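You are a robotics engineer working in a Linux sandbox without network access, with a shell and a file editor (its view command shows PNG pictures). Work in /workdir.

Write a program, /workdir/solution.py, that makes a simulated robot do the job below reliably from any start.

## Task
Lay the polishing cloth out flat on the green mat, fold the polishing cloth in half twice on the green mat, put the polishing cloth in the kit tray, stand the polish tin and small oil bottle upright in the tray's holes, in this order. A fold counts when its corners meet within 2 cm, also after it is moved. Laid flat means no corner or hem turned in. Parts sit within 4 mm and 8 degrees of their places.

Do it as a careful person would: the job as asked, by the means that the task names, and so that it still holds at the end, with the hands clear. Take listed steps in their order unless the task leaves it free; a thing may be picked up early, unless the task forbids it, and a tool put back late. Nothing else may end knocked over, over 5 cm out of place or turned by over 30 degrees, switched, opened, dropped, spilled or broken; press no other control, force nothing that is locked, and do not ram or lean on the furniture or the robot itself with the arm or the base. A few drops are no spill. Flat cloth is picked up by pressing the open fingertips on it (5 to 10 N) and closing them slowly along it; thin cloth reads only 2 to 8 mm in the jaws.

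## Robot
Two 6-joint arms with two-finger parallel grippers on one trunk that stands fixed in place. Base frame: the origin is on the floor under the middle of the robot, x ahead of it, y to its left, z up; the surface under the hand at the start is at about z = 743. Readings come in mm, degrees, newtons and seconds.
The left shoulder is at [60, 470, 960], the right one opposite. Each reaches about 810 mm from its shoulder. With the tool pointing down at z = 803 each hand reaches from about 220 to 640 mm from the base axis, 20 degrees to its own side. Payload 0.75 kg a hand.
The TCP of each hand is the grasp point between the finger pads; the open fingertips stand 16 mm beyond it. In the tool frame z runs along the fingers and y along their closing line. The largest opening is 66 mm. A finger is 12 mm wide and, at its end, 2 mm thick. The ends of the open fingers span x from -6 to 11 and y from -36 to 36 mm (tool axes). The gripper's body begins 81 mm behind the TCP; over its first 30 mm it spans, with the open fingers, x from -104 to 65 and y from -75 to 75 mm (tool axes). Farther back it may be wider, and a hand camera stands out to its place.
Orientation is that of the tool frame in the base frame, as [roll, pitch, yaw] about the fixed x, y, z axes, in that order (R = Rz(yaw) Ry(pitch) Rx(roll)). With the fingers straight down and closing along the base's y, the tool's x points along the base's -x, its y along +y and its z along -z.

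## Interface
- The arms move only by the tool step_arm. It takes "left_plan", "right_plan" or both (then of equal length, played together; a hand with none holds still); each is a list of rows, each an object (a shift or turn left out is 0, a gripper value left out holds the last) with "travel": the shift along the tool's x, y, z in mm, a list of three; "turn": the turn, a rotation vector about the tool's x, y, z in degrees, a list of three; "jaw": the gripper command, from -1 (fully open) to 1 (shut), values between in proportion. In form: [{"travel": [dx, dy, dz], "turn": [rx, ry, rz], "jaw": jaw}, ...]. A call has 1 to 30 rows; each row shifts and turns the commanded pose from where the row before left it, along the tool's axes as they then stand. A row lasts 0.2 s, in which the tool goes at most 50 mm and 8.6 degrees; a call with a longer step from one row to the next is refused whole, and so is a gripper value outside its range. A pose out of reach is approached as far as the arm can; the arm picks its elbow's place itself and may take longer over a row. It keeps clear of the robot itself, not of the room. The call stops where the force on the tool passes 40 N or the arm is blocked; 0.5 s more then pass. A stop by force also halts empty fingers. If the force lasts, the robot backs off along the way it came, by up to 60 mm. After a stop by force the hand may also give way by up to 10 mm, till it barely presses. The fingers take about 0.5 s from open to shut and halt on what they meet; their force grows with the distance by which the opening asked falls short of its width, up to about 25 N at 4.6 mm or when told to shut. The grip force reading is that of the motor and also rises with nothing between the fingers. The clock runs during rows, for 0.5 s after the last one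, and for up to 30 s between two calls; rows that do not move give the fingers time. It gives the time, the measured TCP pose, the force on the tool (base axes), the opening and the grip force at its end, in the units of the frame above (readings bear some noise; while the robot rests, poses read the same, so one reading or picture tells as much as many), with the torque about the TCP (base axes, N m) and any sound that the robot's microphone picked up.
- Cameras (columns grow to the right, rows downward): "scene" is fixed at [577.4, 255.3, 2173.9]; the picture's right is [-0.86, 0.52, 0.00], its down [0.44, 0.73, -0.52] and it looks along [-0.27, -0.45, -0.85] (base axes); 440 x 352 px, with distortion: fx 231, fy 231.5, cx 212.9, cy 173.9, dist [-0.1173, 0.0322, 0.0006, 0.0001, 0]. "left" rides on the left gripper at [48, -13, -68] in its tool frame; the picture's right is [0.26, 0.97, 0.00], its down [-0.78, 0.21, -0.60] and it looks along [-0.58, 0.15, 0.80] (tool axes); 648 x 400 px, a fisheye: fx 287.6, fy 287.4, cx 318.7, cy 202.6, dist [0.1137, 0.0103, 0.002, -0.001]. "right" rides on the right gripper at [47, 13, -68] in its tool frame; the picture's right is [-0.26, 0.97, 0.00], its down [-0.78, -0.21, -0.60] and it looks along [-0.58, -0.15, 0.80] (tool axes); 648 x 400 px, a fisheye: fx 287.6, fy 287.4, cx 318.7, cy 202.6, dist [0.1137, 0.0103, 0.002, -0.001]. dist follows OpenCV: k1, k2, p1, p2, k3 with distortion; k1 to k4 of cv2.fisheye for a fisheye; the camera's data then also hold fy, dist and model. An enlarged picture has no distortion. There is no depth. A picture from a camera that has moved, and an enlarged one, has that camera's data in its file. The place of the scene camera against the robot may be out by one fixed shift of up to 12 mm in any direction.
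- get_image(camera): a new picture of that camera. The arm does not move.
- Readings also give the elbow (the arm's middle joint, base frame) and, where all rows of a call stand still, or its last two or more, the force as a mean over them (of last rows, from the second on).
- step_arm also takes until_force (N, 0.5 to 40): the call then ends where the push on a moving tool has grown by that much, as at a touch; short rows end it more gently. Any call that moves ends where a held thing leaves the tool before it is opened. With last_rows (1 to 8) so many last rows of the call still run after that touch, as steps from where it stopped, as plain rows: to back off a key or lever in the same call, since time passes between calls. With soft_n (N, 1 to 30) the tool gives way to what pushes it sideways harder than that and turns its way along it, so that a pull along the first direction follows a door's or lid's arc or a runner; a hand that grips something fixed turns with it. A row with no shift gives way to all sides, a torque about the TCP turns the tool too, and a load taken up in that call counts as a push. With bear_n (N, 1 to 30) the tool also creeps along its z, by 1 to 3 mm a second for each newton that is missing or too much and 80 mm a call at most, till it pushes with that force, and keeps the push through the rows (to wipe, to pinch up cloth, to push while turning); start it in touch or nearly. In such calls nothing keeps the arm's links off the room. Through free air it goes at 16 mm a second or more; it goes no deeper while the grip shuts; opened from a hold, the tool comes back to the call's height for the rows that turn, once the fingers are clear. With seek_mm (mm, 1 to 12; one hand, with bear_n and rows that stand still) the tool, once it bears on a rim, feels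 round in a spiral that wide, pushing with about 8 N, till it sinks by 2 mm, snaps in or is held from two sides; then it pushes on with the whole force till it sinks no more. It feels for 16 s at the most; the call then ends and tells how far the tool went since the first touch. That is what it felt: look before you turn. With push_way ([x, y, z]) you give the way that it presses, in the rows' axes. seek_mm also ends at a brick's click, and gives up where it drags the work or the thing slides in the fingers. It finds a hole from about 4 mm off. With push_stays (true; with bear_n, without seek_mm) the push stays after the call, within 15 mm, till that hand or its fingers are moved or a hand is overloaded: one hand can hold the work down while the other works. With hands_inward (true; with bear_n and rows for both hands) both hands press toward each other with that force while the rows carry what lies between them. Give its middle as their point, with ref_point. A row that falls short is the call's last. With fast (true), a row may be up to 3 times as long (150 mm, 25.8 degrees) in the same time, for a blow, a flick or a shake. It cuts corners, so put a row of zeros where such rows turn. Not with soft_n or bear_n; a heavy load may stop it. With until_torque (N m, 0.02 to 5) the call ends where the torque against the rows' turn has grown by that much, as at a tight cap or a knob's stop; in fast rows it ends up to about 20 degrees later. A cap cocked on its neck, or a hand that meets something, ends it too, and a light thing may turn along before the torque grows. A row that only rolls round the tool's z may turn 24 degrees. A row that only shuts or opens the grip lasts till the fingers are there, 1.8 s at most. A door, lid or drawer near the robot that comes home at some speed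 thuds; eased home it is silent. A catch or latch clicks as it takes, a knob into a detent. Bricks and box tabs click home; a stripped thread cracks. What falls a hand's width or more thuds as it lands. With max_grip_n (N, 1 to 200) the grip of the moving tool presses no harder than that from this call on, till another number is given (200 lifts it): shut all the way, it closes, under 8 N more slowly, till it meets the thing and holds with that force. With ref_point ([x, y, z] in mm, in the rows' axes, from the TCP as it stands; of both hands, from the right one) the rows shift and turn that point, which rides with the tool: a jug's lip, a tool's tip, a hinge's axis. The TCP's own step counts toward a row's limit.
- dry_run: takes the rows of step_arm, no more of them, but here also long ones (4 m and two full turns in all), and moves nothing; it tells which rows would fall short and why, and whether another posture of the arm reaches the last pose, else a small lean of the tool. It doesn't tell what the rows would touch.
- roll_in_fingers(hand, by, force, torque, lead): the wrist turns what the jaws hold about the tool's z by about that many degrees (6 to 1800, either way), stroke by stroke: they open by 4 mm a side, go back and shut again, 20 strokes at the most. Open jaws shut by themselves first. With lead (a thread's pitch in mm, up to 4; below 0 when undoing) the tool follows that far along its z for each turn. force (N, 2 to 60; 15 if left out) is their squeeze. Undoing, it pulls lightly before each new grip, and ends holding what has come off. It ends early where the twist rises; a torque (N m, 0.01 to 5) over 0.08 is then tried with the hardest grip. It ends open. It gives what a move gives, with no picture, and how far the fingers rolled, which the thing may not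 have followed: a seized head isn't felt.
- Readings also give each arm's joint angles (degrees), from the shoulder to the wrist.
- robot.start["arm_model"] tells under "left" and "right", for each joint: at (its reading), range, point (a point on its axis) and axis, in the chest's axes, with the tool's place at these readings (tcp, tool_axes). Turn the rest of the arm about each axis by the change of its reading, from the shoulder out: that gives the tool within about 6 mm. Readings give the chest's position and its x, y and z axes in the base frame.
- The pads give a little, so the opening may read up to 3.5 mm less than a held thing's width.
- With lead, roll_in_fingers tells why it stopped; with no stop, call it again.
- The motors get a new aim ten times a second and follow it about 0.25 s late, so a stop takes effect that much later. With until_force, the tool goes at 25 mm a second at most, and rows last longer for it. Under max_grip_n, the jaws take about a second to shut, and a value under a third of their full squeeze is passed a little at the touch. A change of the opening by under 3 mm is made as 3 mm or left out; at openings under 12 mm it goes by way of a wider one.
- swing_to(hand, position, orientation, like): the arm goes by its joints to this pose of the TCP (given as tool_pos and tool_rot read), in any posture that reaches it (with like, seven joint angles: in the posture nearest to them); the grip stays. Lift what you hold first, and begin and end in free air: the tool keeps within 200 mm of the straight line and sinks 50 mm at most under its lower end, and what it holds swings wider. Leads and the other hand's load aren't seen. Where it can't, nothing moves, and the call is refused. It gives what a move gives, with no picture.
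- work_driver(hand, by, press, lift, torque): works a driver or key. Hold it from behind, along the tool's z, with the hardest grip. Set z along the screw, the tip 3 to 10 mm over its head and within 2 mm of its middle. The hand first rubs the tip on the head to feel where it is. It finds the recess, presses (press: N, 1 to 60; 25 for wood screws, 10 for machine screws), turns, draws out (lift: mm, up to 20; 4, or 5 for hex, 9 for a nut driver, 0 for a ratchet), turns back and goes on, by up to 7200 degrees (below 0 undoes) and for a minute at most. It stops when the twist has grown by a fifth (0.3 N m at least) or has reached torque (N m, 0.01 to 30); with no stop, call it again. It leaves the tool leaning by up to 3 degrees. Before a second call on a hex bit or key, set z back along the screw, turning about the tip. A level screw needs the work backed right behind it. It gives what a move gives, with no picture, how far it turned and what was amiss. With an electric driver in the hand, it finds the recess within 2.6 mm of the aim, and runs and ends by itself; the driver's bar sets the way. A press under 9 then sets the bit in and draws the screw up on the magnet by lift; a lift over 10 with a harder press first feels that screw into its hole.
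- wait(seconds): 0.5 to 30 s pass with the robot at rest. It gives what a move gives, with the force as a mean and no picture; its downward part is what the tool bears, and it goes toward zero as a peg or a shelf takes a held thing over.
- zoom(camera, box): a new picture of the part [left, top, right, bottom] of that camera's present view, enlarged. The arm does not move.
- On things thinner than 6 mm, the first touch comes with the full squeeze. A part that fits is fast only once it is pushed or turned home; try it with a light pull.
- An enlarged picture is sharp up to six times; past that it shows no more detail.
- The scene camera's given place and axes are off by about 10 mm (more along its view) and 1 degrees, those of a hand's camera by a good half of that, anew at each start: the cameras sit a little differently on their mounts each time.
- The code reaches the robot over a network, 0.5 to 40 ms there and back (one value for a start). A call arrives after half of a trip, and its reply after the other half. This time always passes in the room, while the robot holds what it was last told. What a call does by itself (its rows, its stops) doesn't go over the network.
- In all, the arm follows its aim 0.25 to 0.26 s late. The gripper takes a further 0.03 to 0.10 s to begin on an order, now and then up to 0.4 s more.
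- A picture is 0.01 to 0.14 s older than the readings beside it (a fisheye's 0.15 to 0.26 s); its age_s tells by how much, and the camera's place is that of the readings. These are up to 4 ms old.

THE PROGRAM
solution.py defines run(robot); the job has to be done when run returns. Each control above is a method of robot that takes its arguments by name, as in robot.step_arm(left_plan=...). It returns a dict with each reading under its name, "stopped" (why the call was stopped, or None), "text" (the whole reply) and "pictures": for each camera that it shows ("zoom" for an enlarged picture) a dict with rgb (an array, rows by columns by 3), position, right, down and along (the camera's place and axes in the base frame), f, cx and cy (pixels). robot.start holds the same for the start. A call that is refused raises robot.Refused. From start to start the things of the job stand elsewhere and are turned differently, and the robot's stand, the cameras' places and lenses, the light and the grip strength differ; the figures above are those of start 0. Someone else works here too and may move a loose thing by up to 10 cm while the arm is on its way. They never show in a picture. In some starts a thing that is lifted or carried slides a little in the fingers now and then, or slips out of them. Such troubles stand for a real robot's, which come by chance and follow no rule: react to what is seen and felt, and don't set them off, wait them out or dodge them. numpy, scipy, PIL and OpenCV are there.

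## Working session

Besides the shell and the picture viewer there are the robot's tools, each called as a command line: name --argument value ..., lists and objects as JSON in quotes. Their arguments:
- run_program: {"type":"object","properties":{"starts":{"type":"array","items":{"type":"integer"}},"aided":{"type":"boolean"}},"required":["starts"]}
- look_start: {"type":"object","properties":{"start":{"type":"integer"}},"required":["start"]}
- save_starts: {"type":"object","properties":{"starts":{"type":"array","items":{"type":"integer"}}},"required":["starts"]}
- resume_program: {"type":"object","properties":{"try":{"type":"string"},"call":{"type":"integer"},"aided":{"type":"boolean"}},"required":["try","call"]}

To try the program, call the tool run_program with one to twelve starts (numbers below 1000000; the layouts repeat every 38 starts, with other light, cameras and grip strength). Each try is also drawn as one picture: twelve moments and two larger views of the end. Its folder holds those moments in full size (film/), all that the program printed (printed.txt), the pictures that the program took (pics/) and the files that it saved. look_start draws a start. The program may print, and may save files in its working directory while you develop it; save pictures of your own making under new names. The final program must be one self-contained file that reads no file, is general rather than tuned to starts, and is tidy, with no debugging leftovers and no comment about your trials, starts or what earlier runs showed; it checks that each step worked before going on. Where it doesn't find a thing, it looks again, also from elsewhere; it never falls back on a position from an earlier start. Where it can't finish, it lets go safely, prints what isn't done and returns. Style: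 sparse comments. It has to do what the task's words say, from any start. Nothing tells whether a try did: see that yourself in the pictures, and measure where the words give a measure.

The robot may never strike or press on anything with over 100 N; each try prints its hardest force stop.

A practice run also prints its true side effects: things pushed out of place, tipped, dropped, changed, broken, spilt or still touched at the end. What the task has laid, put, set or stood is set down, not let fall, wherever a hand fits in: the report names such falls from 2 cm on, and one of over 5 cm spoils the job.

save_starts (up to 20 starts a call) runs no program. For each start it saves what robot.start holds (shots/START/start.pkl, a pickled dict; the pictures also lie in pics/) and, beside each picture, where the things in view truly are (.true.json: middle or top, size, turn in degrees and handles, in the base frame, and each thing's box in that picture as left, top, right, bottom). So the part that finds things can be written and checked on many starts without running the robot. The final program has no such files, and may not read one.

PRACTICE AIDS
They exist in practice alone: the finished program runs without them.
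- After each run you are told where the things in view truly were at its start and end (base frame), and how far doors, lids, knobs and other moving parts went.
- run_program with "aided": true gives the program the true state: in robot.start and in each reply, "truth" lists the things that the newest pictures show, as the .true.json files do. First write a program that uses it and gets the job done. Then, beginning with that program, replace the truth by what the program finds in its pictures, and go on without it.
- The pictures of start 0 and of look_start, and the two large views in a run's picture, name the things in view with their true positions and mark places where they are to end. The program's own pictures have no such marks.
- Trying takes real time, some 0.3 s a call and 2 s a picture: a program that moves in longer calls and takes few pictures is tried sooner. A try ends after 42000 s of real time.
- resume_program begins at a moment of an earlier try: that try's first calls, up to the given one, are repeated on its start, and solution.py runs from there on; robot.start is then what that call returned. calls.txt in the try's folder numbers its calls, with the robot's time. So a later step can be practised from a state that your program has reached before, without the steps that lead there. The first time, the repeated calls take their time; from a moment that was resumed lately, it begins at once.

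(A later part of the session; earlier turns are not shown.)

```bash
cd /workdir; cat dev/x48.py; echo ------; cat dev/e50.py; echo -----; cat exp.sh build.sh
```

```text
def profile(W,P,tag=''):
    rig=W.rig; far=HANDS[int(W.side>0)]; rig.withdraw([OTHER[far]])
    c,ways=P.open_corner(heading(0),W.side); e=c-75*ways[0]
    for slant in (72,66,60):
        v=peek(rig,far,e,bearing(-ways[1]),slant,170,90)
        if v:
            u=v.project(np.array([at(c+25*ways[0],0),at(c-175*ways[0],0),at(e,45),at(e+15*ways[1],0)])); a=np.maximum(u.min(0),0).astype(int); b=u.max(0).astype(int)
            cv2.imwrite('peek%s.png'%tag,v.rgb[a[1]:b[1],a[0]:b[0],::-1]); return
def fm(v): return ' '.join('%3d'%round(x) for x in v)
def strip_layers(W):
    import re,ast
    ck=SPY.ck
    while 1:
        run,n=ck.split('/'); n=int(n[3:-4]); F=last=None
        for l in open('/workdir/runs/%s/log.txt'%run):
            m=re.match(r'\[(\d+) t\d+ r\d+\] (\w+) ?(.*)',l)
            if not m or int(m[1])>n: continue
            T=re.search(r'\[\[.*\]\]',m[3])
            if m[2]=='patch' and T: last=np.array(ast.literal_eval(T[0]),float)
            if m[2]=='CHECKPOINT' and m[3].strip()=='flat': F=last
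        return flat_layers(W,F)
def flat_layers(W,F):
    far=np.argsort(F[:,0])[2:]; near=np.argsort(F[:,0])[:2]; A,B=far[np.argsort(-F[far,1])],near[np.argsort(-F[near,1])]; i=int(W.side>0); return [A[i],B[i],B[1-i],A[1-i]]
def rec(W,L,tag,turn):
    rig=W.rig; SPY.get_image(camera='scene'); D=SPY.truth()[L]; M=norm(D[:,None]-D).max(); z=D[:,2].copy(); D=D-rig.arms[HANDS[int(W.side>0)]].pose[:3,3]; a=D[:,:2]@heading(turn); b=-W.side*(D[:,:2]@heading(turn+90))
    if tag in('end','strip','tray'): a-=a.mean(); b-=b.mean()
    else: z=-D[:,2]
    s='%-5s %s | %s | %s M%.0f %s'%(tag,fm(a),fm(b),fm(z),M,gaps_() if tag=='hang' else ''); LOUD and print(s); log("REC",s)
def slip(W,tag):
    SPY.get_image(camera='scene'); D=SPY.truth()[W.L]; y=D[:,1]*np.sign(D[:,1]-D[:,1].mean())
    if tag=='0': W.y0=y; return
    d=W.y0-y; a=W.arms[HANDS[int(W.side>0)]]; b=W.arms[OTHER[a.hand]]
    s='%-5s '%tag+fm(d)+' gaps %.1f %.1f'%(a.gap,b.gap); log('REC',s); LOUD and print(s)
LOUD=True
def gather(W,poses,gap,hold,press):
    rig=W.rig; rig.jaws(poses,[gap]*2,[press/2,press]); n=int((gap-hold)/5+.5)
    rig.jaws(poses,list(np.linspace(gap,hold,n+1)[1:].repeat(2)),press); rig.jaws(poses,[hold]*3,[press,press,0]); slip(W,'g%d'%gap)
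def scoop2(W,poses,ways,gap,hold,press):
    rig=W.rig; V=W.V; up=lambda z,v=60: rig.move({h:shifted(T,z*UP) for h,T in poses.items()},v,close=True)
    slip(W,'0'); gather(W,poses,gap,hold,press)
    if 'again' in V:
        up(V.get('up',6)); rig.jaws(poses,[14,V['again'][0],V['again'][0]]); up(0,30); slip(W,'open'); gather(W,poses,*V['again'])
    if 'fin' in V:
        up(V['fin']); rig.jaws(poses,[14,24,24]); up(V.get('low',4),50); slip(W,'open'); rig.jaws(poses,[18,12.5,*[V['h']]*3]); slip(W,'shut')
    up(20); slip(W,'up')
def fold2(W,P,V):
    global CREASE
    keep=CREASE,ClothWork.scoop; CREASE=Bite(*V['b']); ClothWork.scoop=scoop2; W.V=V; f=W.folds[1]._replace(hang=V['hang'])
    try: g=W.take_crease(P,f)
    finally: CREASE,ClothWork.scoop=keep
    first=W.bar; pass
    rows = [(*f.centre + (CLOTH / 4 + 3 + (short - 1) * f.hang) * heading(f.turn), 11 + rise * (f.hang - 11),90 + f.turn, first[4] + V.get('span',1), V.get('pitch',-35)) for short, rise in W.DESCENT]
    W.carry(bar_poses((*first[:2], f.hang + 35, *first[3:]),g),90); W.carry(bar_poses(rows[0],g),90); W.rig.pause(.5); rec(W,W.L,'hang',f.turn)
    W.carry(bar_poses(rows[1:], g), 60); W.release(HANDS, -1.5 * heading(f.turn))
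    W.extent = box_of(f.centre, np.abs(rot_z(f.turn)[:2, :2]) @ [CLOTH / 4, first[4] / 2] + 30); W.bite=TOP_LAYER
    P=W.survey(); rec(W,W.L,'end',f.turn); return P
------
def profile(W,P,tag=''):
    rig=W.rig; far=HANDS[int(W.side>0)]; rig.withdraw([OTHER[far]])
    c,ways=P.open_corner(heading(0),W.side); e=c-75*ways[0]
    for slant in (72,66,60):
        v=peek(rig,far,e,bearing(-ways[1]),slant,170,90)
        if v:
            u=v.project(np.array([at(c+25*ways[0],0),at(c-175*ways[0],0),at(e,45),at(e+15*ways[1],0)])); a=np.maximum(u.min(0),0).astype(int); b=u.max(0).astype(int)
            cv2.imwrite('peek%s.png'%tag,v.rgb[a[1]:b[1],a[0]:b[0],::-1]); return
def fm(v): return ' '.join('%3d'%round(x) for x in v)
def strip_layers(W):
    import re,ast
    ck=SPY.ck
    while 1:
        run,n=ck.split('/'); n=int(n[3:-4]); F=last=None
        for l in open('/workdir/runs/%s/log.txt'%run):
            m=re.match(r'\[(\d+) t\d+ r\d+\] (\w+) ?(.*)',l)
            if not m or int(m[1])>n: continue
            T=re.search(r'\[\[.*\]\]',m[3])
            if m[2]=='patch' and T: last=np.array(ast.literal_eval(T[0]),float)
            if m[2]=='CHECKPOINT' and m[3].strip()=='flat': F=last
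        return flat_layers(W,F)
def flat_layers(W,F):
    far=np.argsort(F[:,0])[2:]; near=np.argsort(F[:,0])[:2]; A,B=far[np.argsort(-F[far,1])],near[np.argsort(-F[near,1])]; i=int(W.side>0); return [A[i],B[i],B[1-i],A[1-i]]
def rec(W,L,tag,turn):
    rig=W.rig; SPY.get_image(camera='scene'); D=SPY.truth()[L]; M=norm(D[:,None]-D).max(); z=D[:,2].copy(); D=D-rig.arms[HANDS[int(W.side>0)]].pose[:3,3]; a=D[:,:2]@heading(turn); b=-W.side*(D[:,:2]@heading(turn+90))
    if tag in('end','strip','tray'): a-=a.mean(); b-=b.mean()
    else: z=-D[:,2]
    s='%-5s %s | %s | %s M%.0f %s'%(tag,fm(a),fm(b),fm(z),M,gaps_() if tag=='hang' else ''); LOUD and print(s); log("REC",s)
def slip(W,tag):
    SPY.get_image(camera='scene'); D=SPY.truth()[W.L]; y=D[:,1]*np.sign(D[:,1]-D[:,1].mean())
    if tag=='0': W.y0=y; return
    d=W.y0-y; a=W.arms[HANDS[int(W.side>0)]]; b=W.arms[OTHER[a.hand]]
    s='%-5s '%tag+fm(d)+' gaps %.1f %.1f'%(a.gap,b.gap); log('REC',s); LOUD and print(s)
LOUD=True
def gather(W,poses,gap,hold,press):
    rig=W.rig; rig.jaws(poses,[gap]*2,[press/2,press]); n=int((gap-hold)/5+.5)
    rig.jaws(poses,list(np.linspace(gap,hold,n+1)[1:].repeat(2)),press); rig.jaws(poses,[hold]*3,[press,press,0]); slip(W,'g%d'%gap)
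def scoop2(W,poses,ways,gap,hold,press):
    rig=W.rig; V=W.V; up=lambda z,v=60: rig.move({h:shifted(T,z*UP) for h,T in poses.items()},v,close=True)
    slip(W,'0'); gather(W,poses,gap,hold,press)
    if 'again' in V:
        up(V.get('up',6)); rig.jaws(poses,[14,V['again'][0],V['again'][0]]); up(0,30); slip(W,'open'); gather(W,poses,*V['again'])
    if 'fin' in V:
        up(V['fin']); rig.jaws(poses,[14,24,24]); up(V.get('low',4),50); slip(W,'open'); rig.jaws(poses,[18,12.5,*[V['h']]*3]); slip(W,'shut')
    up(20); slip(W,'up')
def fold2(W,P,V):
    global CREASE
    keep=CREASE,ClothWork.scoop; CREASE=Bite(*V['b']); ClothWork.scoop=scoop2; W.V=V; f=W.folds[1]._replace(hang=V['hang'])
    try: g=W.take_crease(P,f)
    finally: CREASE,ClothWork.scoop=keep
    first=W.bar; pass
    rows = [(*f.centre + (CLOTH / 4 + 3 + (short - 1) * f.hang) * heading(f.turn), 11 + rise * (f.hang - 11),90 + f.turn, first[4] + V.get('span',1), V.get('pitch',-35)) for short, rise in W.DESCENT]
    W.carry(bar_poses((*first[:2], f.hang + 35, *first[3:]),g),90); W.carry(bar_poses(rows[0],g),90); W.rig.pause(.5); rec(W,W.L,'hang',f.turn)
    W.carry(bar_poses(rows[1:], g), 60); W.release(HANDS, -1.5 * heading(f.turn))
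    W.extent = box_of(f.centre, np.abs(rot_z(f.turn)[:2, :2]) @ [CLOTH / 4, first[4] / 2] + 30); W.bite=TOP_LAYER
    P=W.survey(); rec(W,W.L,'end',f.turn); return P

LOUD=False
VARS=dict(a=dict(b=(13,30,0,10),fin=26,low=5,h=4.5,hang=135))
def cycle_(W,K,P,rng):
    rig=W.rig; v=rng.choice(list(VARS)); log('variant','A'+v); W.L=flat_layers(W,SPY.truth())
    f=W.folds[0]; P=W.lay_fold(W.take_crease(P,f),f); checkpoint(rig,'strip',P=P,L=W.L,tray=K.tray)
    P=fold2(W,P,VARS[v]); checkpoint(rig,'packet',P=P,tray=K.tray,L=W.L); profile(W,P,'%d'%SPY.n)
_sv=ClothWork.survey
def sv(s):
    if SPY.n>270 and traceback.extract_stack()[-2].name=='spread': raise Failure('enough')
    return _sv(s)
ClothWork.survey=sv
@guarded
def run(robot):
    global SNAP
    SNAP=False
    rig=begin(robot); rig.calibrate(); K=KitWork(rig); K.locate(TIN,BOTTLE); K.locate_tray(); W=ClothWork(rig); W.TRIES=10
    rng=np.random.default_rng(int(robot.start['left_tool_pos'][0]*10))
    try: P=W.spread(); checkpoint(rig,'flat',P=P); W.attempt(cycle_,W,K,P,rng)
    except Failure as e: log('FAILURE',e)
    rig.withdraw()
-----
#!/bin/bash
# exp.sh file: solution.py = parts + hooks + experiment
cd /workdir; ./build.sh && cat dev/full.py dev/hook.py $1 > solution.py && python3 -m py_compile solution.py
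#!/bin/bash
# joins the parts into dev/full.py
cd /workdir
python3 - <<'P'
import glob
open('dev/full.py','w').write('\n\n'.join(open(f).read() for f in sorted(glob.glob('src/*.py'))))
P
python3 -m py_compile dev/full.py
```

```bash
cd /workdir; cat dev/hook.py
```

```text
# ======== development hooks (never part of the final program)
import pickle, time, os, sys, traceback
np.set_printoptions(precision=1,suppress=True,linewidth=200)
class Spy:
    def __init__(s,robot):
        s.r=robot; s.start=robot.start; s.Refused=robot.Refused; s.last=dict(robot.start); s.n=0; s.f=open('log.txt','w'); s.t0=time.time(); s.rig=None; s.mat=None
        os.makedirs('v',exist_ok=True); s.note_truth(robot.start)
    def note_truth(s,r):
        for t in r.get('truth',[]):
            if t['name']=='green mat': s.mat=np.array(t['top'])
            if t['name']=='kit tray' and 'top' in t and s.mat is None: s.mat=np.array(t['top'])+[79,385,-2]
    def __getattr__(s,name):
        def f(**k):
            try: r=getattr(s.r,name)(**k)
            except s.Refused as e: s.log('STOP refused',name,e); raise
            s.n+=1; s.last.update(r); s.note_truth(r)
            if name in('get_image','zoom'): s.pic=list(r['pictures'].values())[0]
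            if r.get('stopped'): s.log('STOP',name,r['stopped'][:60])
            if 'out of reach' in r.get('text',''): s.log('STOP short',r['text'].split('out of reach')[1][30:130])
            return r
        return f
    def log(s,*a): print('[%d t%.0f r%.0f]'%(s.n,s.last.get('clock',0),time.time()-s.t0),*a,file=s.f,flush=True)
    def truth(s,name='polishing cloth',key='own_corners'):
        for t in s.last.get('truth',[]):
            if t['name']==name and key in t:
                v=np.array(t[key]); return v-s.mat if v.ndim and v.shape[-1]==3 and key!='size' else v
SPY=None
def log(*a): SPY.log(*a)
def _dump(kind,hand,view):
    p={k:v for k,v in SPY.pic.items() if k!='rgb'}
    cv2.imwrite('v/%04d_%s.png'%(SPY.n,hand),view.rgb[...,::-1])
    pickle.dump(dict(p=p,pose=view.pose,cast=view.cast,hand=hand,kind=kind,truth=SPY.last.get('truth'),mat=SPY.mat,arms={h:(a.pose,a.gap,a.eye) for h,a in SPY.rig.arms.items()},stack=[f.name for f in traceback.extract_stack()[-7:-2]]),open('v/%04d_%s.pkl'%(SPY.n,hand),'wb'))
_look,_zoom=Rig.look,Rig.zoom
def look_(self,hand,*a,**k):
    arm=self.arms[hand]; before=arm.pose@arm.eye; n=len(self.calibration.shots[hand]); tip=np.linalg.inv(arm.eye)
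    v=_look(self,hand,*a,**k); _dump('look',hand,v)
    d=((v.pose-before)@tip)[:3,3]
    if VERB or norm(d)>3 and n>6: log('look',hand,'learnt' if len(self.calibration.shots[hand])>n else 'NOT learnt',d)
    return v
def zoom_(self,hand,*a,**k):
    v=_zoom(self,hand,*a,**k); _dump('zoom',hand,v); return v
Rig.look,Rig.zoom=look_,zoom_
VERB=False
def checkpoint(rig,tag,**extra):
    d={k:v for k,v in rig.__dict__.items() if k!='robot'}
    pickle.dump((d,SPY.n,SPY.mat,SPY.start,extra),open('ck_%d.pkl'%SPY.n,'wb')); log('CHECKPOINT',tag)
def begin(robot,ck=None):
    global SPY
    SPY=Spy(robot)
    if ck is None: rig=Rig(SPY); extra={}
    else:
        d,SPY.n,SPY.mat,SPY.start,extra=_Un(open('/workdir/runs/'+ck,'rb')).load()
        rig=Rig.__new__(Rig); rig.__dict__.update(d); rig.robot=SPY
        for a in rig.arms.values():
            if not hasattr(a,'posture'): a.posture=list(robot.start.get(a.hand+'_joint angles',SPY.start[a.hand+'_joint angles']))
            if not hasattr(a,'low'): a.low=np.maximum(a.limits[:,0]+4,[-120,-30,32,-100,14,-168]); a.high=np.minimum(a.limits[:,1]-2,[120,70,165,100,124,168])
            if not hasattr(a,'bias'): a.bias=np.zeros(6); a.command=a.command-a.SAG*a.burden(a.goal); a.lead=np.sign(a.lead)
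    SPY.rig=rig; SPY.extra=extra
    return rig
class _Un(pickle.Unpickler):
    def find_class(s,m,n): return globals()[n] if n in globals() and isinstance(globals()[n],type) and not m.startswith(('numpy','scipy')) else super().find_class(m,n)
import types as _t
_m=_t.ModuleType('devmod'); sys.modules['devmod']=_m
for _k,_v in list(globals().items()):
    if isinstance(_v,type) and _v.__module__==Rig.__module__ and _v is not Rig: _v.__module__='devmod'; setattr(_m,_k,_v)
Rig.__module__='devmod'; _m.Rig=Rig
def snap(tag='',c=(0,0,60),half=(270,270,80)):
    """scene zoom for my own eyes"""
    p=SPY.start['pictures']['scene']; T=SPY.rig.arms['left'].base@camera_frame(p)
    u=Lens(p).pixels(apply(np.linalg.inv(T),np.array(c)+np.array(list(itertools.product((-1,1),repeat=3)))*half))
    m=u.mean(0); u=m+(u-m)*.72
    r=SPY.zoom(camera='scene',box=[int(x) for x in (*np.maximum(u.min(0),0),*np.minimum(u.max(0),[440,352]))])
    os.makedirs('s',exist_ok=True); cv2.imwrite('s/%04d_%s.png'%(SPY.n,tag),r['pictures']['zoom']['rgb'][...,::-1])
    t=SPY.truth()
    log('snap',tag,None if t is None else t.astype(int).tolist(),SPY.truth(key='lies_open'),'gaps',[a.gap for a in SPY.rig.arms.values()])
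def true_things(rig):
    for t in SPY.start.get('truth',[]):
        if 'foot_top_z' in t and t['name'] in('polish tin','small oil bottle'): rig.things[t['name']]=((np.array(t['centre'])-SPY.mat)[:2],np.array(t['size'][:2])/2,t['foot_top_z'][1]-743)
    rig.things['tray']=(np.array([-40,-385.]),np.array([143,104.]),27)
def guarded(f):
    def run(robot):
        try: f(robot)
        except Exception as e:
            log(traceback.format_exc()); print('EXC',repr(e)[:200])
    return run
def traced(cls,name,fmt=None):
    f=getattr(cls,name)
    def g(self,*a,**k):
        r=f(self,*a,**k); log('fold' if name[:4]=='fold' else name,fmt(self,r,*a) if fmt else r); return r
    setattr(cls,name,g)
def gaps_(): return [a.gap for a in SPY.rig.arms.values()]
def yt(T): return T[:3,3].astype(int).tolist(),int(bearing(-T[:2,0])),int(np.degrees(np.arccos(-T[2,2])))
traced(ClothWork,'pinch',lambda s,r,P,*a:(r,gaps_(),[(h[0],*yt(T)) for h,T in P.items()],'W'+''.join(str(len(w)) for w in a[1].values())))
traced(ClothWork,'lay_out',lambda s,r,*a:(r,int(a[-1]),int(s.bar[4]),gaps_()))
traced(ClothWork,'trail')
traced(Rig,'jaws',lambda s,r,H,*a:[(h[0],(s.arms[h].pose-s.arms[h].target)[:3,3],s.arms[h].force.round(),s.arms[h].gap,SPY.last[h+'_grip_force']) for h in H])
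def ps(P): return 'u%.2f'%P.unevenness,P.sides.round(),'b',P.blunt.round(),'r%.0f s%.0f a%.2f k%.0f'%(P.ragged,P.stray,P.area/CLOTH**2,P.skew),(P.hemmed*100).round()
_send=Rig.send
def send_(self,joints,*a,**k):
    r=_send(self,joints,*a,**k)
    with open('send.pkl','ab') as f:
        for h in joints:
            m=self.arms[h]; pickle.dump(dict(n=SPY.n,h=h,cmd=m.command,q=m.joints,goal=m.goal,lead=m.lead,F=m.force,gap=m.gap,T=m.target,P=m.pose,stop=r,rows=np.array(joints[h]),by=[x.name for x in traceback.extract_stack()[-7:-1]]),f)
    return r
Rig.send=send_
_pi=Patch.__init__
def pi_(s,*a,**k): _pi(s,*a,**k); t=SPY.truth(); s.sheets[0].view.rgb.shape[:2]!=(400,648) and log('patch',*ps(s),None if t is None else t.astype(int).tolist(),SPY.truth(key='lies_open'))
Patch.__init__=pi_
_rel=ClothWork.release
def rel_(s,hands,*a,**k):
    if SNAP:
        for h in hands: s.rig.look(h,False)
    return _rel(s,hands,*a,**k)
ClothWork.release=rel_; SNAP=True
_feas=Rig.feasible
def feas_(s,poses,slack=0.0):
    ok=_feas(s,poses,slack)
    if slack and not np.all(ok):
        J={h:s.arms[h].solve(T) for h,T in poses.items()}; i=np.argmin(ok)
        log('INFEASIBLE rows',np.flatnonzero(~ok),'of',len(ok),'apart %.0f'%s.apart(J).min(),[(h,T[i,:3,3],J[h][i],'m%.0f r%.0f'%(s.arms[h].margin(T).min(),s.room(h,J[h]).min())) for h,T in poses.items()])
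    return ok
Rig.feasible=feas_
_cl=climb; QS=[0]
def climb(*a): r=_cl(*a); QS.append(round(float(r[1]),2)); return r
def tf(part):
    t=SPY.truth(part.name,'centre'); return None if t is None else (t-[0,0,part.height/2],SPY.truth(part.name,'tilt'))
traced(Part,'find',lambda s,r,*a:(s.name,r,QS[-1],tf(s)))
_ft=fit_tray
def fit_tray(*a): r=_ft(*a); log('tray',r[0][:2,3],'%.1f q%.2f'%(bearing(r[0][:2,0]),r[1])); return r
traced(Rig,'settle',lambda s,r,h,T,*a:(s.arms[h].pose-T)[:3,3])
traced(Rig,'seek',lambda s,r,h:(s.arms[h].pose[:3,3],SPY.last['text'][:300]))
for _n in('grasp','carry','set_down','insert'): traced(KitWork,_n,lambda s,r,h,*a:(h,r,s.arms[h].gap,s.arms[h].pose[:3,3],s.arms[h].force))
traced(KitWork,'seated')
traced(ClothWork,'find_edge',lambda s,r,h,g,*w:(h,r-g)); traced(ClothWork,'pack',lambda s,r,*a:r)
traced(ClothWork,'unpack'); traced(ClothWork,'stroke')
import glob
def run_no(): return max(int(os.path.basename(d)[:3]) for d in glob.glob('/workdir/runs/[0-9]*') if os.path.exists(d+'/film.png'))+1
def peek(rig,hand,point,yaw,slant,dist=200,half=45):
    arm=rig.arms[hand]; point=at(point,3)
    for dy in (0,10,-10,20,-20,30,-30):
        for row in (90,60,120):
            T=rig.viewpoint(hand,point,dist,yaw+dy,slant,row)
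            if rig.feasible({hand:T}) and T[2,3]>28:
                rig.swing({hand:T},{hand:FULL_GAP}); return rig.zoom(hand,rig.look(hand),np.vstack([ring_of(point,half,z) for z in(0,15)]))
    log('nopeek',yaw,slant)
_pause=Rig.pause
def pause_(s,t):
    _pause(s,t)
    if t==1.0 and 'truth' in SPY.start:
        SPY.get_image(camera='scene'); C=SPY.truth(); l,r=(a.pose[:3,3] for a in s.arms.values()); b=unit((l-r)[:2])
        if C is not None: C=C-(l+r)/2; log('hang',np.c_[C[:,:2]@-perp(b),C[:,:2]@b,C[:,2]].round().astype(int).tolist(),'dz %.0f'%(l-r)[2],gaps_())
Rig.pause=pause_
def rebuild(robot,s):
    global SPY
    SPY=Spy(robot); SPY.start=pickle.load(open('/workdir/shots/%d/start.pkl'%s,'rb')); rig=SPY.rig=Rig(SPY); SPY.get_image(camera='scene'); rig.pause(.5); rig.anchor(HANDS)
    c=rig.calibration; c.state[:2]=(-SPY.mat[:2]-c.STAND[:2])/300; c.assign(c.state); rig.calibrate(); K=KitWork(rig); K.locate(TIN,BOTTLE); K.locate_tray(); return rig
_bo=ClothMap.border
def bo_(s,p,i,r):
    v=_bo(s,p,i,r)
    if r==40: log('shorts',None if v is None else round(3.5-v,1))
    return v
ClothMap.border=bo_
def resume(robot,pat='1[0-9][0-9]'):
    import re
    best=[]
    for f in glob.glob('/workdir/runs/%s_*/log.txt'%pat):
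        for l in open(f):
            m=re.match(r'\[(\d+) t(\d+) r\d+\] CHECKPOINT',l)
            if m and abs(int(m[2])-robot.start['clock'])<3 and os.path.exists(f[:-7]+'ck_%s.pkl'%m[1]):
                ck='%s/ck_%s.pkl'%(f.split('/')[-2],m[1]); d=_Un(open('/workdir/runs/'+ck,'rb')).load()[0]
                best.append((sum(np.abs(np.array(a.posture)-robot.start[h+'_joint angles']).sum() for h,a in d['arms'].items()) if 'left_joint angles' in robot.start else abs(int(m[2])-robot.start['clock']),ck))
    rig=begin(robot,min(best)[1]); log('RESUMED',min(best)); SPY.ck=min(best)[1]; SPY.get_image(camera='scene'); log('patch',SPY.truth().astype(int).tolist()); return rig
def mis(strip=False):
    C=SPY.truth(); C=C[:,:2] if strip else C; d=np.sort(norm(C[:,None]-C),1); return d[:,1].max() if strip else d.max()
def note(tag): SPY.get_image(camera='scene'); log('at_'+tag,SPY.truth().tolist())
```

```bash
cd /workdir; cat src/e_clothsight.py
```

```text
# ---------------------------------------------------------------- seeing the cloth

def hem_share(over_red, over_blue, cloth):
    """From 0 to 1, how far colours lie toward the hem's from any blend of the cloth's and the mat's."""
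    if not cloth.any():
        return np.zeros_like(over_red)
    colours = unit(np.exp(-np.stack([over_red, np.zeros_like(over_red), over_blue], -1)))
    normal = unit(np.cross(np.median(colours[cloth], 0), np.exp(-np.insert(MAT_CHROMA, 1, 0))))
    return np.clip((colours @ normal.astype(np.float32) - 0.035) / 0.06, 0, 1)


class ClothMap:
    """A view laid onto the mat's plane at 1 mm a pixel, with the cloth and its hem marked."""

    HALF = 360
    LEVEL = 2.0

    def __init__(self, view, centre=(0, 0)):
        self.view = view
        self.origin = np.round(centre[:2]) - self.HALF
        places = np.moveaxis(np.mgrid[:2 * self.HALF, :2 * self.HALF], 0, -1) + self.origin
        pixels = view.project(np.dstack([places, np.full(places.shape[:2], self.LEVEL)])).astype(np.float32)
        layers = np.dstack([view.over_red, view.over_blue, view.light]).astype(np.float32)
        over_red, over_blue, self.light = cv2.split(cv2.remap(layers, pixels, None, cv2.INTER_LINEAR))
        warm = (over_blue - over_red > 0.72) & (over_red < 0.1) & (self.light > 2.9)
        yellow = warm & (over_blue > 0.85) & (over_red > -0.35)
        wood = grow(shrink((over_blue + 0.8 * over_red < 0.43) & (over_red < -0.05), 3), 3)
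        labels, count = ndimage.label(warm & ~wood & grow(yellow, 9))
        votes = np.bincount(labels[yellow], minlength=count + 1)
        self.cloth = (votes > max(150, 0.02 * votes.max()))[labels]
        self.bare = ~self.cloth & (self.light > 2.9) & ((over_red > 0.3) | (self.light > 4.3))
        self.area = self.cloth.sum()
        self.hem = hem_share(over_red, over_blue, self.cloth) * grow(self.cloth, 1)

    def sample(self, layer, points):
        index = np.moveaxis(np.asarray(points) - self.origin, -1, 0)
        return ndimage.map_coordinates(np.asarray(layer, np.float32), index, order=1)

    def points(self):
        return np.argwhere(self.cloth) + self.origin

    def outline(self):
        """The outline at 1 mm steps, anticlockwise, with its inward normals."""
        contours, _ = cv2.findContours(self.cloth.astype(np.uint8), cv2.RETR_EXTERNAL, cv2.CHAIN_APPROX_NONE)
        ring = max(contours, key=cv2.contourArea)[:, 0, ::-1].astype(np.float32)
        ring = ring if cv2.contourArea(ring, True) > 0 else ring[::-1]
        ring = ndimage.gaussian_filter1d(ring, 1.2, axis=0, mode="wrap")
        run = np.r_[0, np.cumsum(norm(np.diff(ring, axis=0)))]
        ring = np.stack([np.interp(np.arange(run[-1]), run, c) for c in ring.T], 1) + self.origin
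        return ring, perp(unit(np.roll(ring, -4, 0) - np.roll(ring, 4, 0)))

    def edges(self):
        """The points of the outline that have bare ground beside them, with their inward normals."""
        if self.area < 500:
            return np.zeros((2, 0, 2))
        ring, normals = self.outline()
        free = self.sample(self.bare, ring - 5 * normals) > 0.5
        return ring[free], normals[free]

    def border(self, point, inward, reach):
        """How far inward of a point the edge runs that faces this way near it; or None."""
        ring, normals = self.edges()
        depths = (ring - point) @ inward
        near = (np.abs((ring - point) @ perp(inward)) < 14) & (np.abs(depths) < reach) & (normals @ inward > 0.75)
        return np.median(depths[near]) if near.sum() > 8 else None

    def corner(self, guess, ways, reach):
        """The corner near a guess whose hems run along these two ways; or None."""
        for span in (reach + 20, 24):
            offsets = [self.border(guess + span * other, way, reach) for way, other in (ways, ways[::-1])]
            if None in offsets:
                return None
            guess = guess + np.dot(offsets, ways)
        return guess

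    def tips(self, guess, ways):
        """Where layers end near a guess, in a corner that points out along two ways.

        Gives the top layer's corner, then the outermost points of all layers along either way."""
        labels, _ = ndimage.label(shrink(self.cloth & (self.hem < 0.5), 1))
        top = grow(labels == 1 + np.argmax(np.bincount(labels.ravel(), minlength=2)[1:]), 1)
        tips = []
        for mask, mix, hem in ((top, (1, 1), 5.5), (self.cloth, (3, 1), -1.5), (self.cloth, (1, 3), -1.5)):
            points, way = np.argwhere(mask) + self.origin, unit(mix @ ways)
            points = points[norm(points - guess) < 55]
            if not len(points):
                raise Failure("the cloth's corners were not seen")
            tips.append(points[points @ way > (points @ way).max() - 1.2].mean(0) + hem * way)
        return np.array(tips)


class Spots:
    """Places along a map's outline, graded by how likely a pinch there takes one hem alone."""

    PITCH = 4

    def __init__(self, sheet, other):
        self.sheet = sheet
        self.openness = min(sheet.area, other.area) / CLOTH ** 2
        ring, inward = sheet.outline()
        depths = np.arange(1, 5)[:, None, None]

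        def nearby(values, size=13):
            return ndimage.uniform_filter1d(values.astype(float), size, mode="wrap")

        def angle(near, far):
            ahead, behind = (np.roll(ring, far * s, 0) - np.roll(ring, near * s, 0) for s in (-1, 1))
            return (bearing(behind) - bearing(ahead)) % 360

        hem = sheet.sample(sheet.hem, ring + depths * inward).max(0)
        bare = sheet.sample(sheet.bare, ring - (2 * depths + 4) * inward).mean(0)
        creases = np.clip(np.hypot(*np.gradient(blur(sheet.light, 1.0))) / 0.06 - 0.5, 0, 1)
        flaws = sheet.sample(np.where(sheet.cloth, np.maximum(sheet.hem, creases), 1),
                             ring + np.arange(8, 24, 2)[:, None, None] * inward).mean(0)
        raised = cKDTree(other.outline()[0]).query(ring)[0]
        grade = nearby(hem) * nearby(bare) * np.exp(-3 * nearby(flaws) - ((angle(0, 12) - 178) / 50) ** 2)
        grade *= (0.25 + 0.75 * np.exp(-(nearby(raised) / 5) ** 2)) * (1 - nearby(other.sample(other.bare, ring + 5 * inward)))
        corner = nearby(hem, 41) * np.exp(-((angle(4, 18) - 88) / 30) ** 2)
        notch = np.clip((angle(2, 14) - 200) / 70, 0, 0.85)
        self.points, self.inward, self.hem, self.grade, self.corner, self.notch = (
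            a[::self.PITCH] for a in (ring, inward, nearby(hem, 5), grade, corner, notch))

    def hold(self, index, sense):
        """A spot and the way inward; or the corner just behind it, and also the way along the hem."""
        point, inward = self.points[index], self.inward[index]
        ways = np.array([inward, -sense * perp(inward)])
        behind = self.corner.take(index - sense * np.arange(13), mode="wrap")
        beside = self.grade.take(index - sense * (np.argmax(behind) - 7), mode="wrap")
        cornered = behind.max() > 0.4 and beside > 0.5 * self.grade[index]
        corner = self.sheet.corner(point - np.argmax(behind) * self.PITCH * ways[1], ways, 10) if cornered else None
        return (point, ways[:1]) if corner is None else (corner, ways)

    def runs(self):
        """Pairs of spots that may share a hem: their indices, their distance along it, and their worth."""
        count = len(self.points)
        first = np.arange(count)[:, None]
        steps = np.arange(min(count // 2, 380 // self.PITCH))
        last = (first + steps) % count
        hem = np.cumsum(self.hem[last], 1) / (steps + 1)
        breaks = np.roll(np.maximum.accumulate(np.maximum(self.corner, self.notch)[last] * (steps > 2), 1), 2, 1)
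        length = np.broadcast_to(steps * self.PITCH, last.shape)
        worth = np.interp(length, [90, 200, 245, 270, 310, 380], [0, 0.6, 0.8, 1, 1, 0.6])
        worth *= np.abs(hem) ** 1.5 * (1 - breaks) * np.sqrt(np.abs(self.grade[first] * self.grade[last]))
        worth *= np.minimum(norm(self.points[last] - self.points[first]) / (length + 1), 1) ** (14 * max(self.openness - 0.27, 0))
        return np.broadcast_to(first, last.shape).ravel(), last.ravel(), length.ravel(), worth.ravel()


class Patch:
    """The cloth as a four-sided patch, from maps that share their origin."""

    def __init__(self, sheets):
        whole = copy.copy(sheets[0])
        whole.cloth = np.any([sheet.cloth for sheet in sheets], 0)
        whole.cloth &= ~np.any([shrink(sheet.bare, 1) for sheet in sheets], 0)
        whole.hem = np.max([sheet.hem for sheet in sheets], 0)
        ring, inward = whole.outline()
        box = cv2.boxPoints(cv2.minAreaRect(ring.astype(np.float32)))
        self.corners = box[np.argsort(bearing(box - box.mean(0)))].astype(float)
        for _ in range(2):
            nearest = np.argmin(self.depths(ring), 1)
            if np.bincount(nearest, minlength=4).min() > 20:
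                lines = np.array([cv2.fitLine(ring[nearest == side].astype(np.float32), cv2.DIST_L1, 0, 0.01, 0.01)[:, 0]
                                  for side in range(4)], float)
                lines = np.c_[perp(lines[:, :2]), -(perp(lines[:, :2]) * lines[:, 2:]).sum(1)]
                meets = np.cross(np.roll(lines, 1, 0), lines)
                if np.abs(meets[:, 2]).min() > 0.7:
                    self.corners = meets[:, :2] / meets[:, 2:]
        self.sheets = sheets
        self.ring = ring
        self.centre = self.corners.mean(0)
        self.middles = (np.roll(self.corners, -1, 0) + self.corners) / 2
        self.middles += np.diag(self.depths(ring[cKDTree(ring).query(self.middles)[1]]))[:, None] * self.inward
        self.sides = norm(np.roll(self.corners, -1, 0) - self.corners)
        self.skew = np.subtract(*norm(self.corners[:2] - self.corners[2:]))
        self.area = whole.cloth.sum()
        tips = np.array([self.depths(ring[near])[:, [k, k - 1]] for k, near in enumerate(cKDTree(ring).query(self.corners, 56)[1])])
        self.blunt = (tips.sum(2).min(1) - tips.min(1).sum(1)) / np.sqrt(2)
        self.ragged = np.abs(self.depths(ring).min(1)).max()
        hem = whole.sample(whole.hem, ring + np.arange(0, 6)[:, None, None] * inward).max(0) > 0.4
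        self.hemmed = np.bincount(nearest, hem, 4) / (np.bincount(nearest, minlength=4) + 1e-9)
        marks = np.any([shrink(sheet.cloth, 4) & (sheet.hem > 0.7) for sheet in sheets], 0)
        strays = np.sort(self.depths(np.argwhere(whole.cloth & marks) + whole.origin).min(1))
        self.stray = strays[-15] if len(strays) > 15 else 0.0

    @property
    def inward(self):
        return perp(unit(np.roll(self.corners, -1, 0) - self.corners))

    def hem_ends(self, way):
        """For each hand, its corner of the side that faces this way, and the ways inward and along the side."""
        side = np.argmin(self.inward @ way)
        corners = dict(zip(HANDS, sorted(self.corners[[side, side - 3]], key=lambda corner: -corner[1])))
        return corners, {hand: np.array([self.inward[side], unit(corners[OTHER[hand]] - corners[hand])]) for hand in HANDS}

    def depths(self, points):
        """How far inside each of the sides the points lie."""
        return ((points[:, None] - self.corners) * self.inward).sum(-1)

    @property
    def unevenness(self):
        """Below 1 if the cloth lies open with no corner or hem turned in."""
        return max((CLOTH - self.sides.min()) / 14, self.blunt.max() / 6.5, self.ragged / 14,
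                   (1 - self.hemmed.min()) / 0.4, self.stray / 13)

    def open_corner(self, way, side):
        """Where the four corners of the twice folded cloth lie, and the ways out: from the last crease, and aside."""
        onward = self.inward[np.argmax(self.inward @ way)]
        ways = np.array([onward, -side * perp(onward)])
        return self.corners[np.argmax(self.corners @ ways.sum(0))], ways


def tips_in_space(sheets, corner, ways):
    """The tips of ClothMap.tips with their heights, from two maps."""
    tips = np.array([sheet.tips(corner, ways) for sheet in sheets])
    eyes = np.array([sheet.view.pose[:3, 3] for sheet in sheets])[:, None]
    slopes = (eyes[..., :2] - tips) / eyes[..., 2:]
    apart, spread = tips[0] - tips[1], slopes[1] - slopes[0]
    heights = np.clip((apart * spread).sum(1) / norm(spread) ** 2, 0, 40)[:, None]
    return np.c_[(tips + heights * slopes).mean(0), heights + ClothMap.LEVEL]
```

```bash
cd /workdir; cat src/h_kit.py; sed -n 60,187p src/b_arm.py
```

```text
# ---------------------------------------------------------------- packing the tin and the bottle

class KitWork:
    """Finds the tray and the parts, and stands the parts in their holes."""

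    # where to look, in turn: middle and half size
    AREAS = [((0, 310), (230, 60)), ((0, -370), (200, 130)), ((0, 0), (230, 230)), ((-130, 330), (130, 130)),
             ((150, 330), (150, 130)), ((-80, -420), (170, 200)), ((100, -420), (220, 200)), ((300, 0), (90, 300))]

    def __init__(self, rig):
        self.rig = rig
        self.arms = rig.arms
        self.feet = {}
        self.tray = None
        self.relay = at(np.clip(rig.front - [70, 0], 60 - MAT_HALF, MAT_HALF - 60), 0)

    def views(self, areas):
        for centre, half in areas:
            hand = self.rig.nearer(centre)
            self.rig.withdraw([OTHER[hand]])
            view = self.rig.inspect(hand, box_of(centre, half))
            if view:
                yield view

    def note(self, part, foot):
        self.feet[part] = foot
        self.rig.things[part.name] = (foot[:2], np.full(2, part.radius), foot[2] + part.height)

    def locate(self, *parts):
        """Looks for the parts where they were last seen, then all over the bench."""
        missing = list(parts)
        for view in self.views([(self.feet[part], (110, 110)) for part in parts if part in self.feet] + self.AREAS):
            for part in missing[:]:
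                foot = part.find(view)
                if foot is not None:
                    self.note(part, foot)
                    missing.remove(part)
            if not missing:
                return
        raise Failure(f"the {missing[0].name} was not found standing on the bench")

    def locate_tray(self):
        last = [] if self.tray is None else [(self.tray[:2, 3], self.rig.things["tray"][1] + 27)]
        for view in self.views(last + sorted(self.AREAS, key=lambda area: area[0][1] >= 0)):
            self.tray = find_tray(view)
            if self.tray is not None:
                self.rig.things["tray"] = (self.tray[:2, 3], np.abs(self.tray[:2, :2]) @ TRAY_HALF - 12, TRAY_TOP)
                return
        raise Failure("the kit tray was not found")

    def grip_poses(self, hand, part, goal):
        """Hand poses that hold the part where it stands and with its foot at goal; or None."""
        arm, rise = self.arms[hand], part.grip * UP
        turns, tilts = (a.ravel() for a in np.meshgrid(np.arange(-120, 121, 15), np.arange(0, 41, 5)))
        picks = hand_pose(self.feet[part] + rise, arm.outward(self.feet[part]) + turns, tilts)
        drops = hand_pose(goal + rise, arm.outward(goal), tilts)
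        self.rig.things.pop(part.name)
        ok = self.rig.clear_above(hand, picks) & self.rig.clear_above(hand, drops)
        cost = tilts / 10 + (turns / 70) ** 2 - np.minimum(self.rig.room(hand, arm.solve(picks)), 45) / 8
        self.note(part, self.feet[part])
        best = np.argmin(cost + 99 * ~ok)
        return (picks[best], drops[best]) if ok[best] else None

    def grasp(self, hand, part, pose):
        """Grips the part; returns its foot's place in the hand, or None."""
        rig, arm = self.rig, self.arms[hand]
        over = shifted(pose, (part.height - part.grip + 14) * UP)
        rig.swing({hand: shifted(over, 45 * UP)}, {hand: FULL_GAP})
        rig.settle(hand, over, 3)
        foot = part.find(rig.look(hand, learn=False), self.feet[part], 15)
        if foot is None:
            return None
        rig.things.pop(part.name)
        rig.settle(hand, shifted(over, foot - self.feet[part]), 1.2)
        if rig.move({hand: shifted(pose, foot - self.feet[part])}, 50, close=True):
            return None
        rig.jaws([hand], 2 * part.radius + np.array([8, 4, 0, -10, -10]))
        return apply(np.linalg.inv(arm.pose), foot) if self.holding(hand, part) else None

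    def holding(self, hand, part):
        return abs(self.arms[hand].gap - 2 * part.radius + 1.5) < 5

    def carry(self, hand, part, inhand, pose):
        """Carries the part just clear of everything till the hand is 12 mm above this pose."""
        rig, first = self.rig, self.arms[hand].target
        start, end = apply(first, inhand), apply(pose, inhand)
        ways = []
        for via in [(start + end) / 2, *ring_of(start, 80), *ring_of(end, 80)]:
            feet = np.vstack([np.linspace(a, b, int(norm(b - a) / 15) + 2) for a, b in ((start, via), (via, end))])
            tops = [top * (norm(np.maximum(np.abs(feet[:, :2] - centre) - half, 0)) < part.radius + 18)
                    for centre, half, top in rig.things.values()]
            feet[:, 2] = ndimage.maximum_filter1d(np.max(tops, 0), 3) + 12
            run = np.r_[0, np.cumsum(norm(np.diff(feet, axis=0)))]
            turns = rot_z(wrap(bearing(pose[:, 1]) - bearing(first[:, 1])) * np.clip((run - 50) / max(run[-1] - 90, 1), 0, 1))
            poses = frame(feet, turns @ first[:3, :3]) @ frame(-inhand)
            ways.append((feet[:, 2].sum() + 20 * feet[:, 2].max() + 1e4 * (~rig.feasible({hand: poses})).sum(), poses))
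        stopped = rig.move({hand: min(ways, key=lambda way: way[0])[1]}, 110, ease=True)
        self.feet[part] = apply(self.arms[hand].pose, inhand)
        return not stopped and self.holding(hand, part)

    def set_down(self, hand, part, inhand, pose):
        """Stands the held part on the mat, where both hands reach it."""
        if not self.carry(hand, part, inhand, pose):
            return False
        self.rig.move({hand: shifted(pose, 7 * UP)}, 30)
        self.rig.trim([hand])
        self.rig.move({hand: shifted(pose, -1.5 * UP)}, 20)
        self.feet[part] = at(apply(self.arms[hand].pose, inhand), 0)
        return True

    def insert(self, hand, part, inhand):
        """Lowers the part from just above its hole into it; tells whether it went down."""
        rig, arm = self.rig, self.arms[hand]
        for attempt in range(4):
            view = rig.look(hand, learn=False)
            foot = part.find(view, apply(arm.pose, inhand), 15, held=True)
            tray, quality = fit_tray(view, self.tray, [1, 1, 0, 0], [1.5, 0.8, 0.4, 0.2])
            if quality < 0.1 or not self.holding(hand, part):
                return False
            inhand = inhand if foot is None else apply(np.linalg.inv(arm.pose), foot)
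            rim = shifted(arm.target, apply(tray, part.hole) - apply(arm.target, inhand))
            rig.settle(hand, shifted(rim, 5 * UP), 0.7)
            rig.move({hand: shifted(rim, -7 * UP)}, 20, close=True)
            if arm.pose[2, 3] > rim[2, 3] - 3.5 and attempt:
                rig.seek(hand)
            if arm.pose[2, 3] < rim[2, 3] - 3.5:
                rig.move({hand: shifted(rim, -(HOLE_DEPTH + 2) * UP)}, 20, close=True)
                if arm.pose[2, 3] < rim[2, 3] - HOLE_DEPTH + 5:
                    return True
            rig.move({hand: shifted(rim, 12 * UP)}, 40, close=True)
        return False

    def let_go(self, hand, part):
        pose = self.arms[hand].target
        self.rig.jaws([hand], [2 * part.radius + 1, 2 * part.radius + 7, FULL_GAP])
        self.rig.move({hand: shifted(pose, (part.height - part.grip + 35) * UP)}, 70, ease=True, close=True)
        self.rig.trim([hand])
        self.note(part, self.feet[part])

    def seated(self, part, view):
        """Whether the view shows the part on the floor of its hole."""
        tray, _ = fit_tray(view, self.tray, [1, 1, 0, 0], [1.5, 0.8, 0.4])
        seat = apply(tray, part.hole) - HOLE_DEPTH * UP
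        foot = part.find(view, seat)
        return foot is not None and norm(foot - seat) < part.play + 2

    def stow(self, part):
        """Stands the part in its hole, by way of the mat if the tray's hand cannot reach it."""
        self.locate(part)
        for _ in range(8):
            packer = self.rig.nearer(self.tray[:2, 3])
            hand = packer if self.grip_poses(packer, part, self.relay) else OTHER[packer]
            if hand == packer:
                self.locate_tray()
            hole = apply(self.tray, part.hole)
            poses = self.grip_poses(hand, part, hole if hand == packer else self.relay)
            if poses is None:
                raise Failure(f"the {part.name} is out of reach")
            self.rig.withdraw([OTHER[hand]])
            inhand = self.grasp(hand, part, poses[0])
            placed = inhand is not None
            if placed and hand == packer:
                placed = self.carry(hand, part, inhand, poses[1])
                if placed and self.insert(hand, part, inhand):
                    self.feet[part] = hole - HOLE_DEPTH * UP
                elif placed:
                    turn = rot_z(self.arms[hand].outward(self.relay) - self.arms[hand].outward(hole))
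                    placed = self.set_down(hand, part, inhand, frame(self.relay + part.grip * UP, turn @ poses[1][:3, :3]))
            elif placed:
                placed = self.set_down(hand, part, inhand, poses[1])
            self.let_go(hand, part)
            view = self.rig.look(hand, learn=False)
            self.rig.withdraw([hand])
            if self.seated(part, view):
                return
            if not placed:
                self.locate(part)
        raise Failure(f"the {part.name} could not be stood in its hole")
        return frame(self.shoulder + tip, tool)

    def tool(self, q):
        return self.chain(q) @ frame(-TIP * UP)

    def unchain(self, T):
        """Joint angles for fingertip poses in the base frame; out of reach the arm is straight."""
        a, b, c = self.links
        wrist = T[..., :3, 3] - c * T[..., :3, 2] - self.shoulder
        bend = np.arccos(np.clip((norm(wrist) ** 2 - a * a - b * b) / (2 * a * b), -1, 1))
        lean = np.arctan2(norm(wrist[..., :2]), wrist[..., 2])
        lean = lean - np.arctan2(b * np.sin(bend), a + b * np.cos(bend))
        swivel, lean, bend = bearing(wrist), np.degrees(lean), np.degrees(bend)
        M = np.swapaxes(rot_z(swivel) @ rot_y(lean + bend), -1, -2) @ T[..., :3, :3]
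        pitch = np.degrees(np.arccos(np.clip(M[..., 2, 2], -1, 1)))
        roll = np.degrees(np.arctan2(M[..., 2, 1], -M[..., 2, 0]))
        return np.stack([self.spin * swivel, lean - self.crook, bend + self.crook,
                         self.spin * bearing(M[..., 2]), pitch, self.spin * roll], -1)

    def burden(self, q):
        """How heavily the arm's weight bears on each joint."""
        load = np.zeros(q.shape)
        load[..., 2] = np.sin(np.radians(q[..., 1] + q[..., 2]))
        load[..., 1] = np.sin(np.radians(q[..., 1] + self.crook)) + 0.7 * load[..., 2]
        return load

    def offsets(self, q):
        return self.errors[:6] + np.r_[0, self.errors[12:], 0, 0, 0] * (self.burden(q) - [0, 1.4, 0.9, 0, 0, 0])

    def aim(self, q, press):
        """The command that takes the joints on to q, and there presses down with so many newtons."""
        self.lead = self.lead + np.minimum(np.abs(q - self.goal) / 0.4, 1) * (np.sign(q - self.goal) - self.lead)
        self.goal = q
        burden = self.burden(q)
        levers = np.degrees(self.chain(q) - self.chain(q + np.eye(6)))[:, 2, 3] / 1000
        friction = self.lead * (self.FRICTION + self.DRAG * np.abs(burden))
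        command = q + self.bias + friction - self.SAG * burden + self.SOFTNESS * levers * press
        return np.clip(command, self.stops[0] + 0.4, self.stops[1] - 0.4)

    def place(self, q):
        """True fingertip pose in the mat's frame for the readings q."""
        return self.base @ self.chain(q + self.offsets(q))

    def solve(self, T):
        q = self.unchain(np.linalg.inv(self.base) @ T)
        return q - self.offsets(q)

    def margin(self, T, roll=True):
        """Degrees by which poses keep off joint limits and singular postures."""
        q = self.solve(T)
        return np.minimum(q - self.low, self.high - q)[..., :5 + roll].min(-1)

    def within_limits(self, way):
        """The poses of a way that begins here, with each joint held back at its limit."""
        q = np.degrees(np.unwrap(np.radians(np.vstack([self.goal, self.solve(way)])), axis=0))
        return self.place(np.clip(q[1:], self.low - 1, self.high + 1))

    def balls(self, q):
        """Centres of the balls that cover hand and forearm."""
        T = self.place(q)
        hand = self.BALLS[:, :3] @ np.swapaxes(T[..., :3, :3], -1, -2) + T[..., None, :3, 3]
        forearm = (rot_z(self.spin * q[..., 0]) @ rot_y(q[..., 1] + q[..., 2]))[..., None, :, 2]
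        return np.concatenate([hand, hand[..., 7:8, :] - forearm * np.arange(60, 250, 60)[:, None]], -2)

    @property
    def home(self):
        p = at(self.root + [290, -SIDE[self.hand] * 90], 250)
        return hand_pose(p, self.outward(p))

    @property
    def eye(self):
        return self.mount @ frame(self.errors[6:9], rot_vec(self.errors[9:12]))

    @property
    def pose(self):
        return self.place(self.joints)

    @property
    def target(self):
        return self.place(self.goal)

    @property
    def root(self):
        return apply(self.base, self.shoulder)[:2]

    def outward(self, p):
        return bearing(np.asarray(p)[..., :2] - self.root)


class Calibration:
    """Fits the robot's stand, joint offsets and camera mounts to views of the mat."""

    STAND = np.array([-450.0, -30.0, -MAT_HEIGHT, 0.0])
    STAND_PRIOR = np.array([300.0, 300.0, 1.0, 1.0])
    FLOOR = np.diag(np.square([0.6] * 3 + [0.15] * 3))

    def __init__(self, arms):
        self.arms = arms
        self.shots = {hand: [] for hand in HANDS}
        self.state = np.zeros(4 + 2 * len(Arm.PRIOR))
        self.assign(self.state)

    def assign(self, state):
        stand = self.STAND + self.STAND_PRIOR * state[:4]
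        for hand, errors in zip(HANDS, state[4:].reshape(2, -1)):
            self.arms[hand].base = frame(stand[:3], rot_z(stand[3]))
            self.arms[hand].errors = Arm.PRIOR * errors

    def add(self, hand, camera, covariance):
        weight = np.linalg.cholesky(np.linalg.inv(covariance + self.FLOOR)).T
        self.shots[hand].append((self.arms[hand].joints, camera, weight))

    def fit(self):
        shots = {hand: [np.array(column) for column in zip(*rows)]
                 for hand, rows in self.shots.items() if rows}

        def residuals(state):
            self.assign(state)
            out = [state]
            for hand, (joints, cameras, weights) in shots.items():
                model = self.arms[hand].place(joints) @ self.arms[hand].eye
                turn = vec_rot(model[:, :3, :3] @ np.swapaxes(cameras[:, :3, :3], 1, 2))
                miss = np.einsum("nij,nj->ni", weights, np.c_[(model - cameras)[:, :3, 3], turn])
                out.append((miss / (1 + (norm(miss)[:, None] / 6) ** 2) ** 0.25).ravel())
            return np.concatenate(out)

        self.state = least_squares(residuals, self.state, method="lm", ftol=1e-3).x
        self.assign(self.state)
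```

```bash
cd /workdir; ls runs | tail -12; grep -n -A14 "CHECKPOINT strip" runs/148_start41/log.txt | cut -c1-230; ls runs/148_start41
```

```text
146_start45
147_start45
148_start13
148_start20
148_start21
148_start28
148_start41
148_start45
148_start52
148_start64
148_start7
148_start70
43:[159 t251 r554] CHECKPOINT strip
44-[163 t260 r560] find_edge ('left', array([-1.,  0.]))
45-[164 t260 r561] find_edge ('right', array([ 3.2, -0.1]))
46-[168 t265 r575] jaws [('l', array([-1.2, -1.9,  0.7]), array([-1.,  1., 18.]), 29.5, 0.0), ('r', array([1.9, 2.1, 3.2]), array([-1., -1., 14.]), 29.9, 0.0)]
47-[169 t266 r587] STOP step_arm stopped in row 4 (left hand): the held thing left the tool; 
48-[171 t269 r602] jaws [('l', array([ 0.3, -0.2, -0.1]), array([  8., -10.,  -0.]), 18.7, 0.8), ('r', array([ 1.6, -1.1,  3.4]), array([-1., -3., -2.]), 17.6, 0.0)]
49-[172 t271 r609] jaws [('l', array([ 0.5, -0. , -0.1]), array([ 3., -3.,  1.]), 2.5, 10.5), ('r', array([1. , 0.4, 4.8]), array([-2., -4., -1.]), 3.6, 7.4)]
50-[173 t271 r610] REC g30    15   7   4  12 gaps 2.5 3.6
51-[175 t273 r618] jaws [('l', array([-1.9, -1. , -0.6]), array([ 8., -9., -4.]), 24.5, 0.1), ('r', array([0.4, 0.1, 8.5]), array([ 4., 12., -4.]), 23.4, 0.0)]
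52-[177 t274 r621] REC open   20  12   8  16 gaps 24.5 23.4
53-[178 t277 r635] jaws [('l', array([-3.8,  1.9, -2.5]), array([-3.,  4.,  2.]), 4.7, 1.8), ('r', array([1.5, 1.8, 9.3]), array([-2., -3.,  2.]), 7.2, 0.5)]
54-[179 t277 r636] REC shut   22  12  14  24 gaps 4.7 7.2
55-[181 t278 r642] REC up     23  13  16  26 gaps 4.7 4.7
56-[181 t278 r642] pinch (None, [4.7, 4.7], [('l', [68, -59, 2], 0, 11), ('r', [-69, -60, 4], 0, 36)], 'W11')
57-[183 t285 r671] STOP step_arm stopped in row 12 (right hand): the held thing left the tool
calls.txt
ck_134.pkl
ck_159.pkl
ck_198.pkl
film
film.png
log.txt
peek198.png
pics
printed.txt
send.pkl
solution.py
v
```

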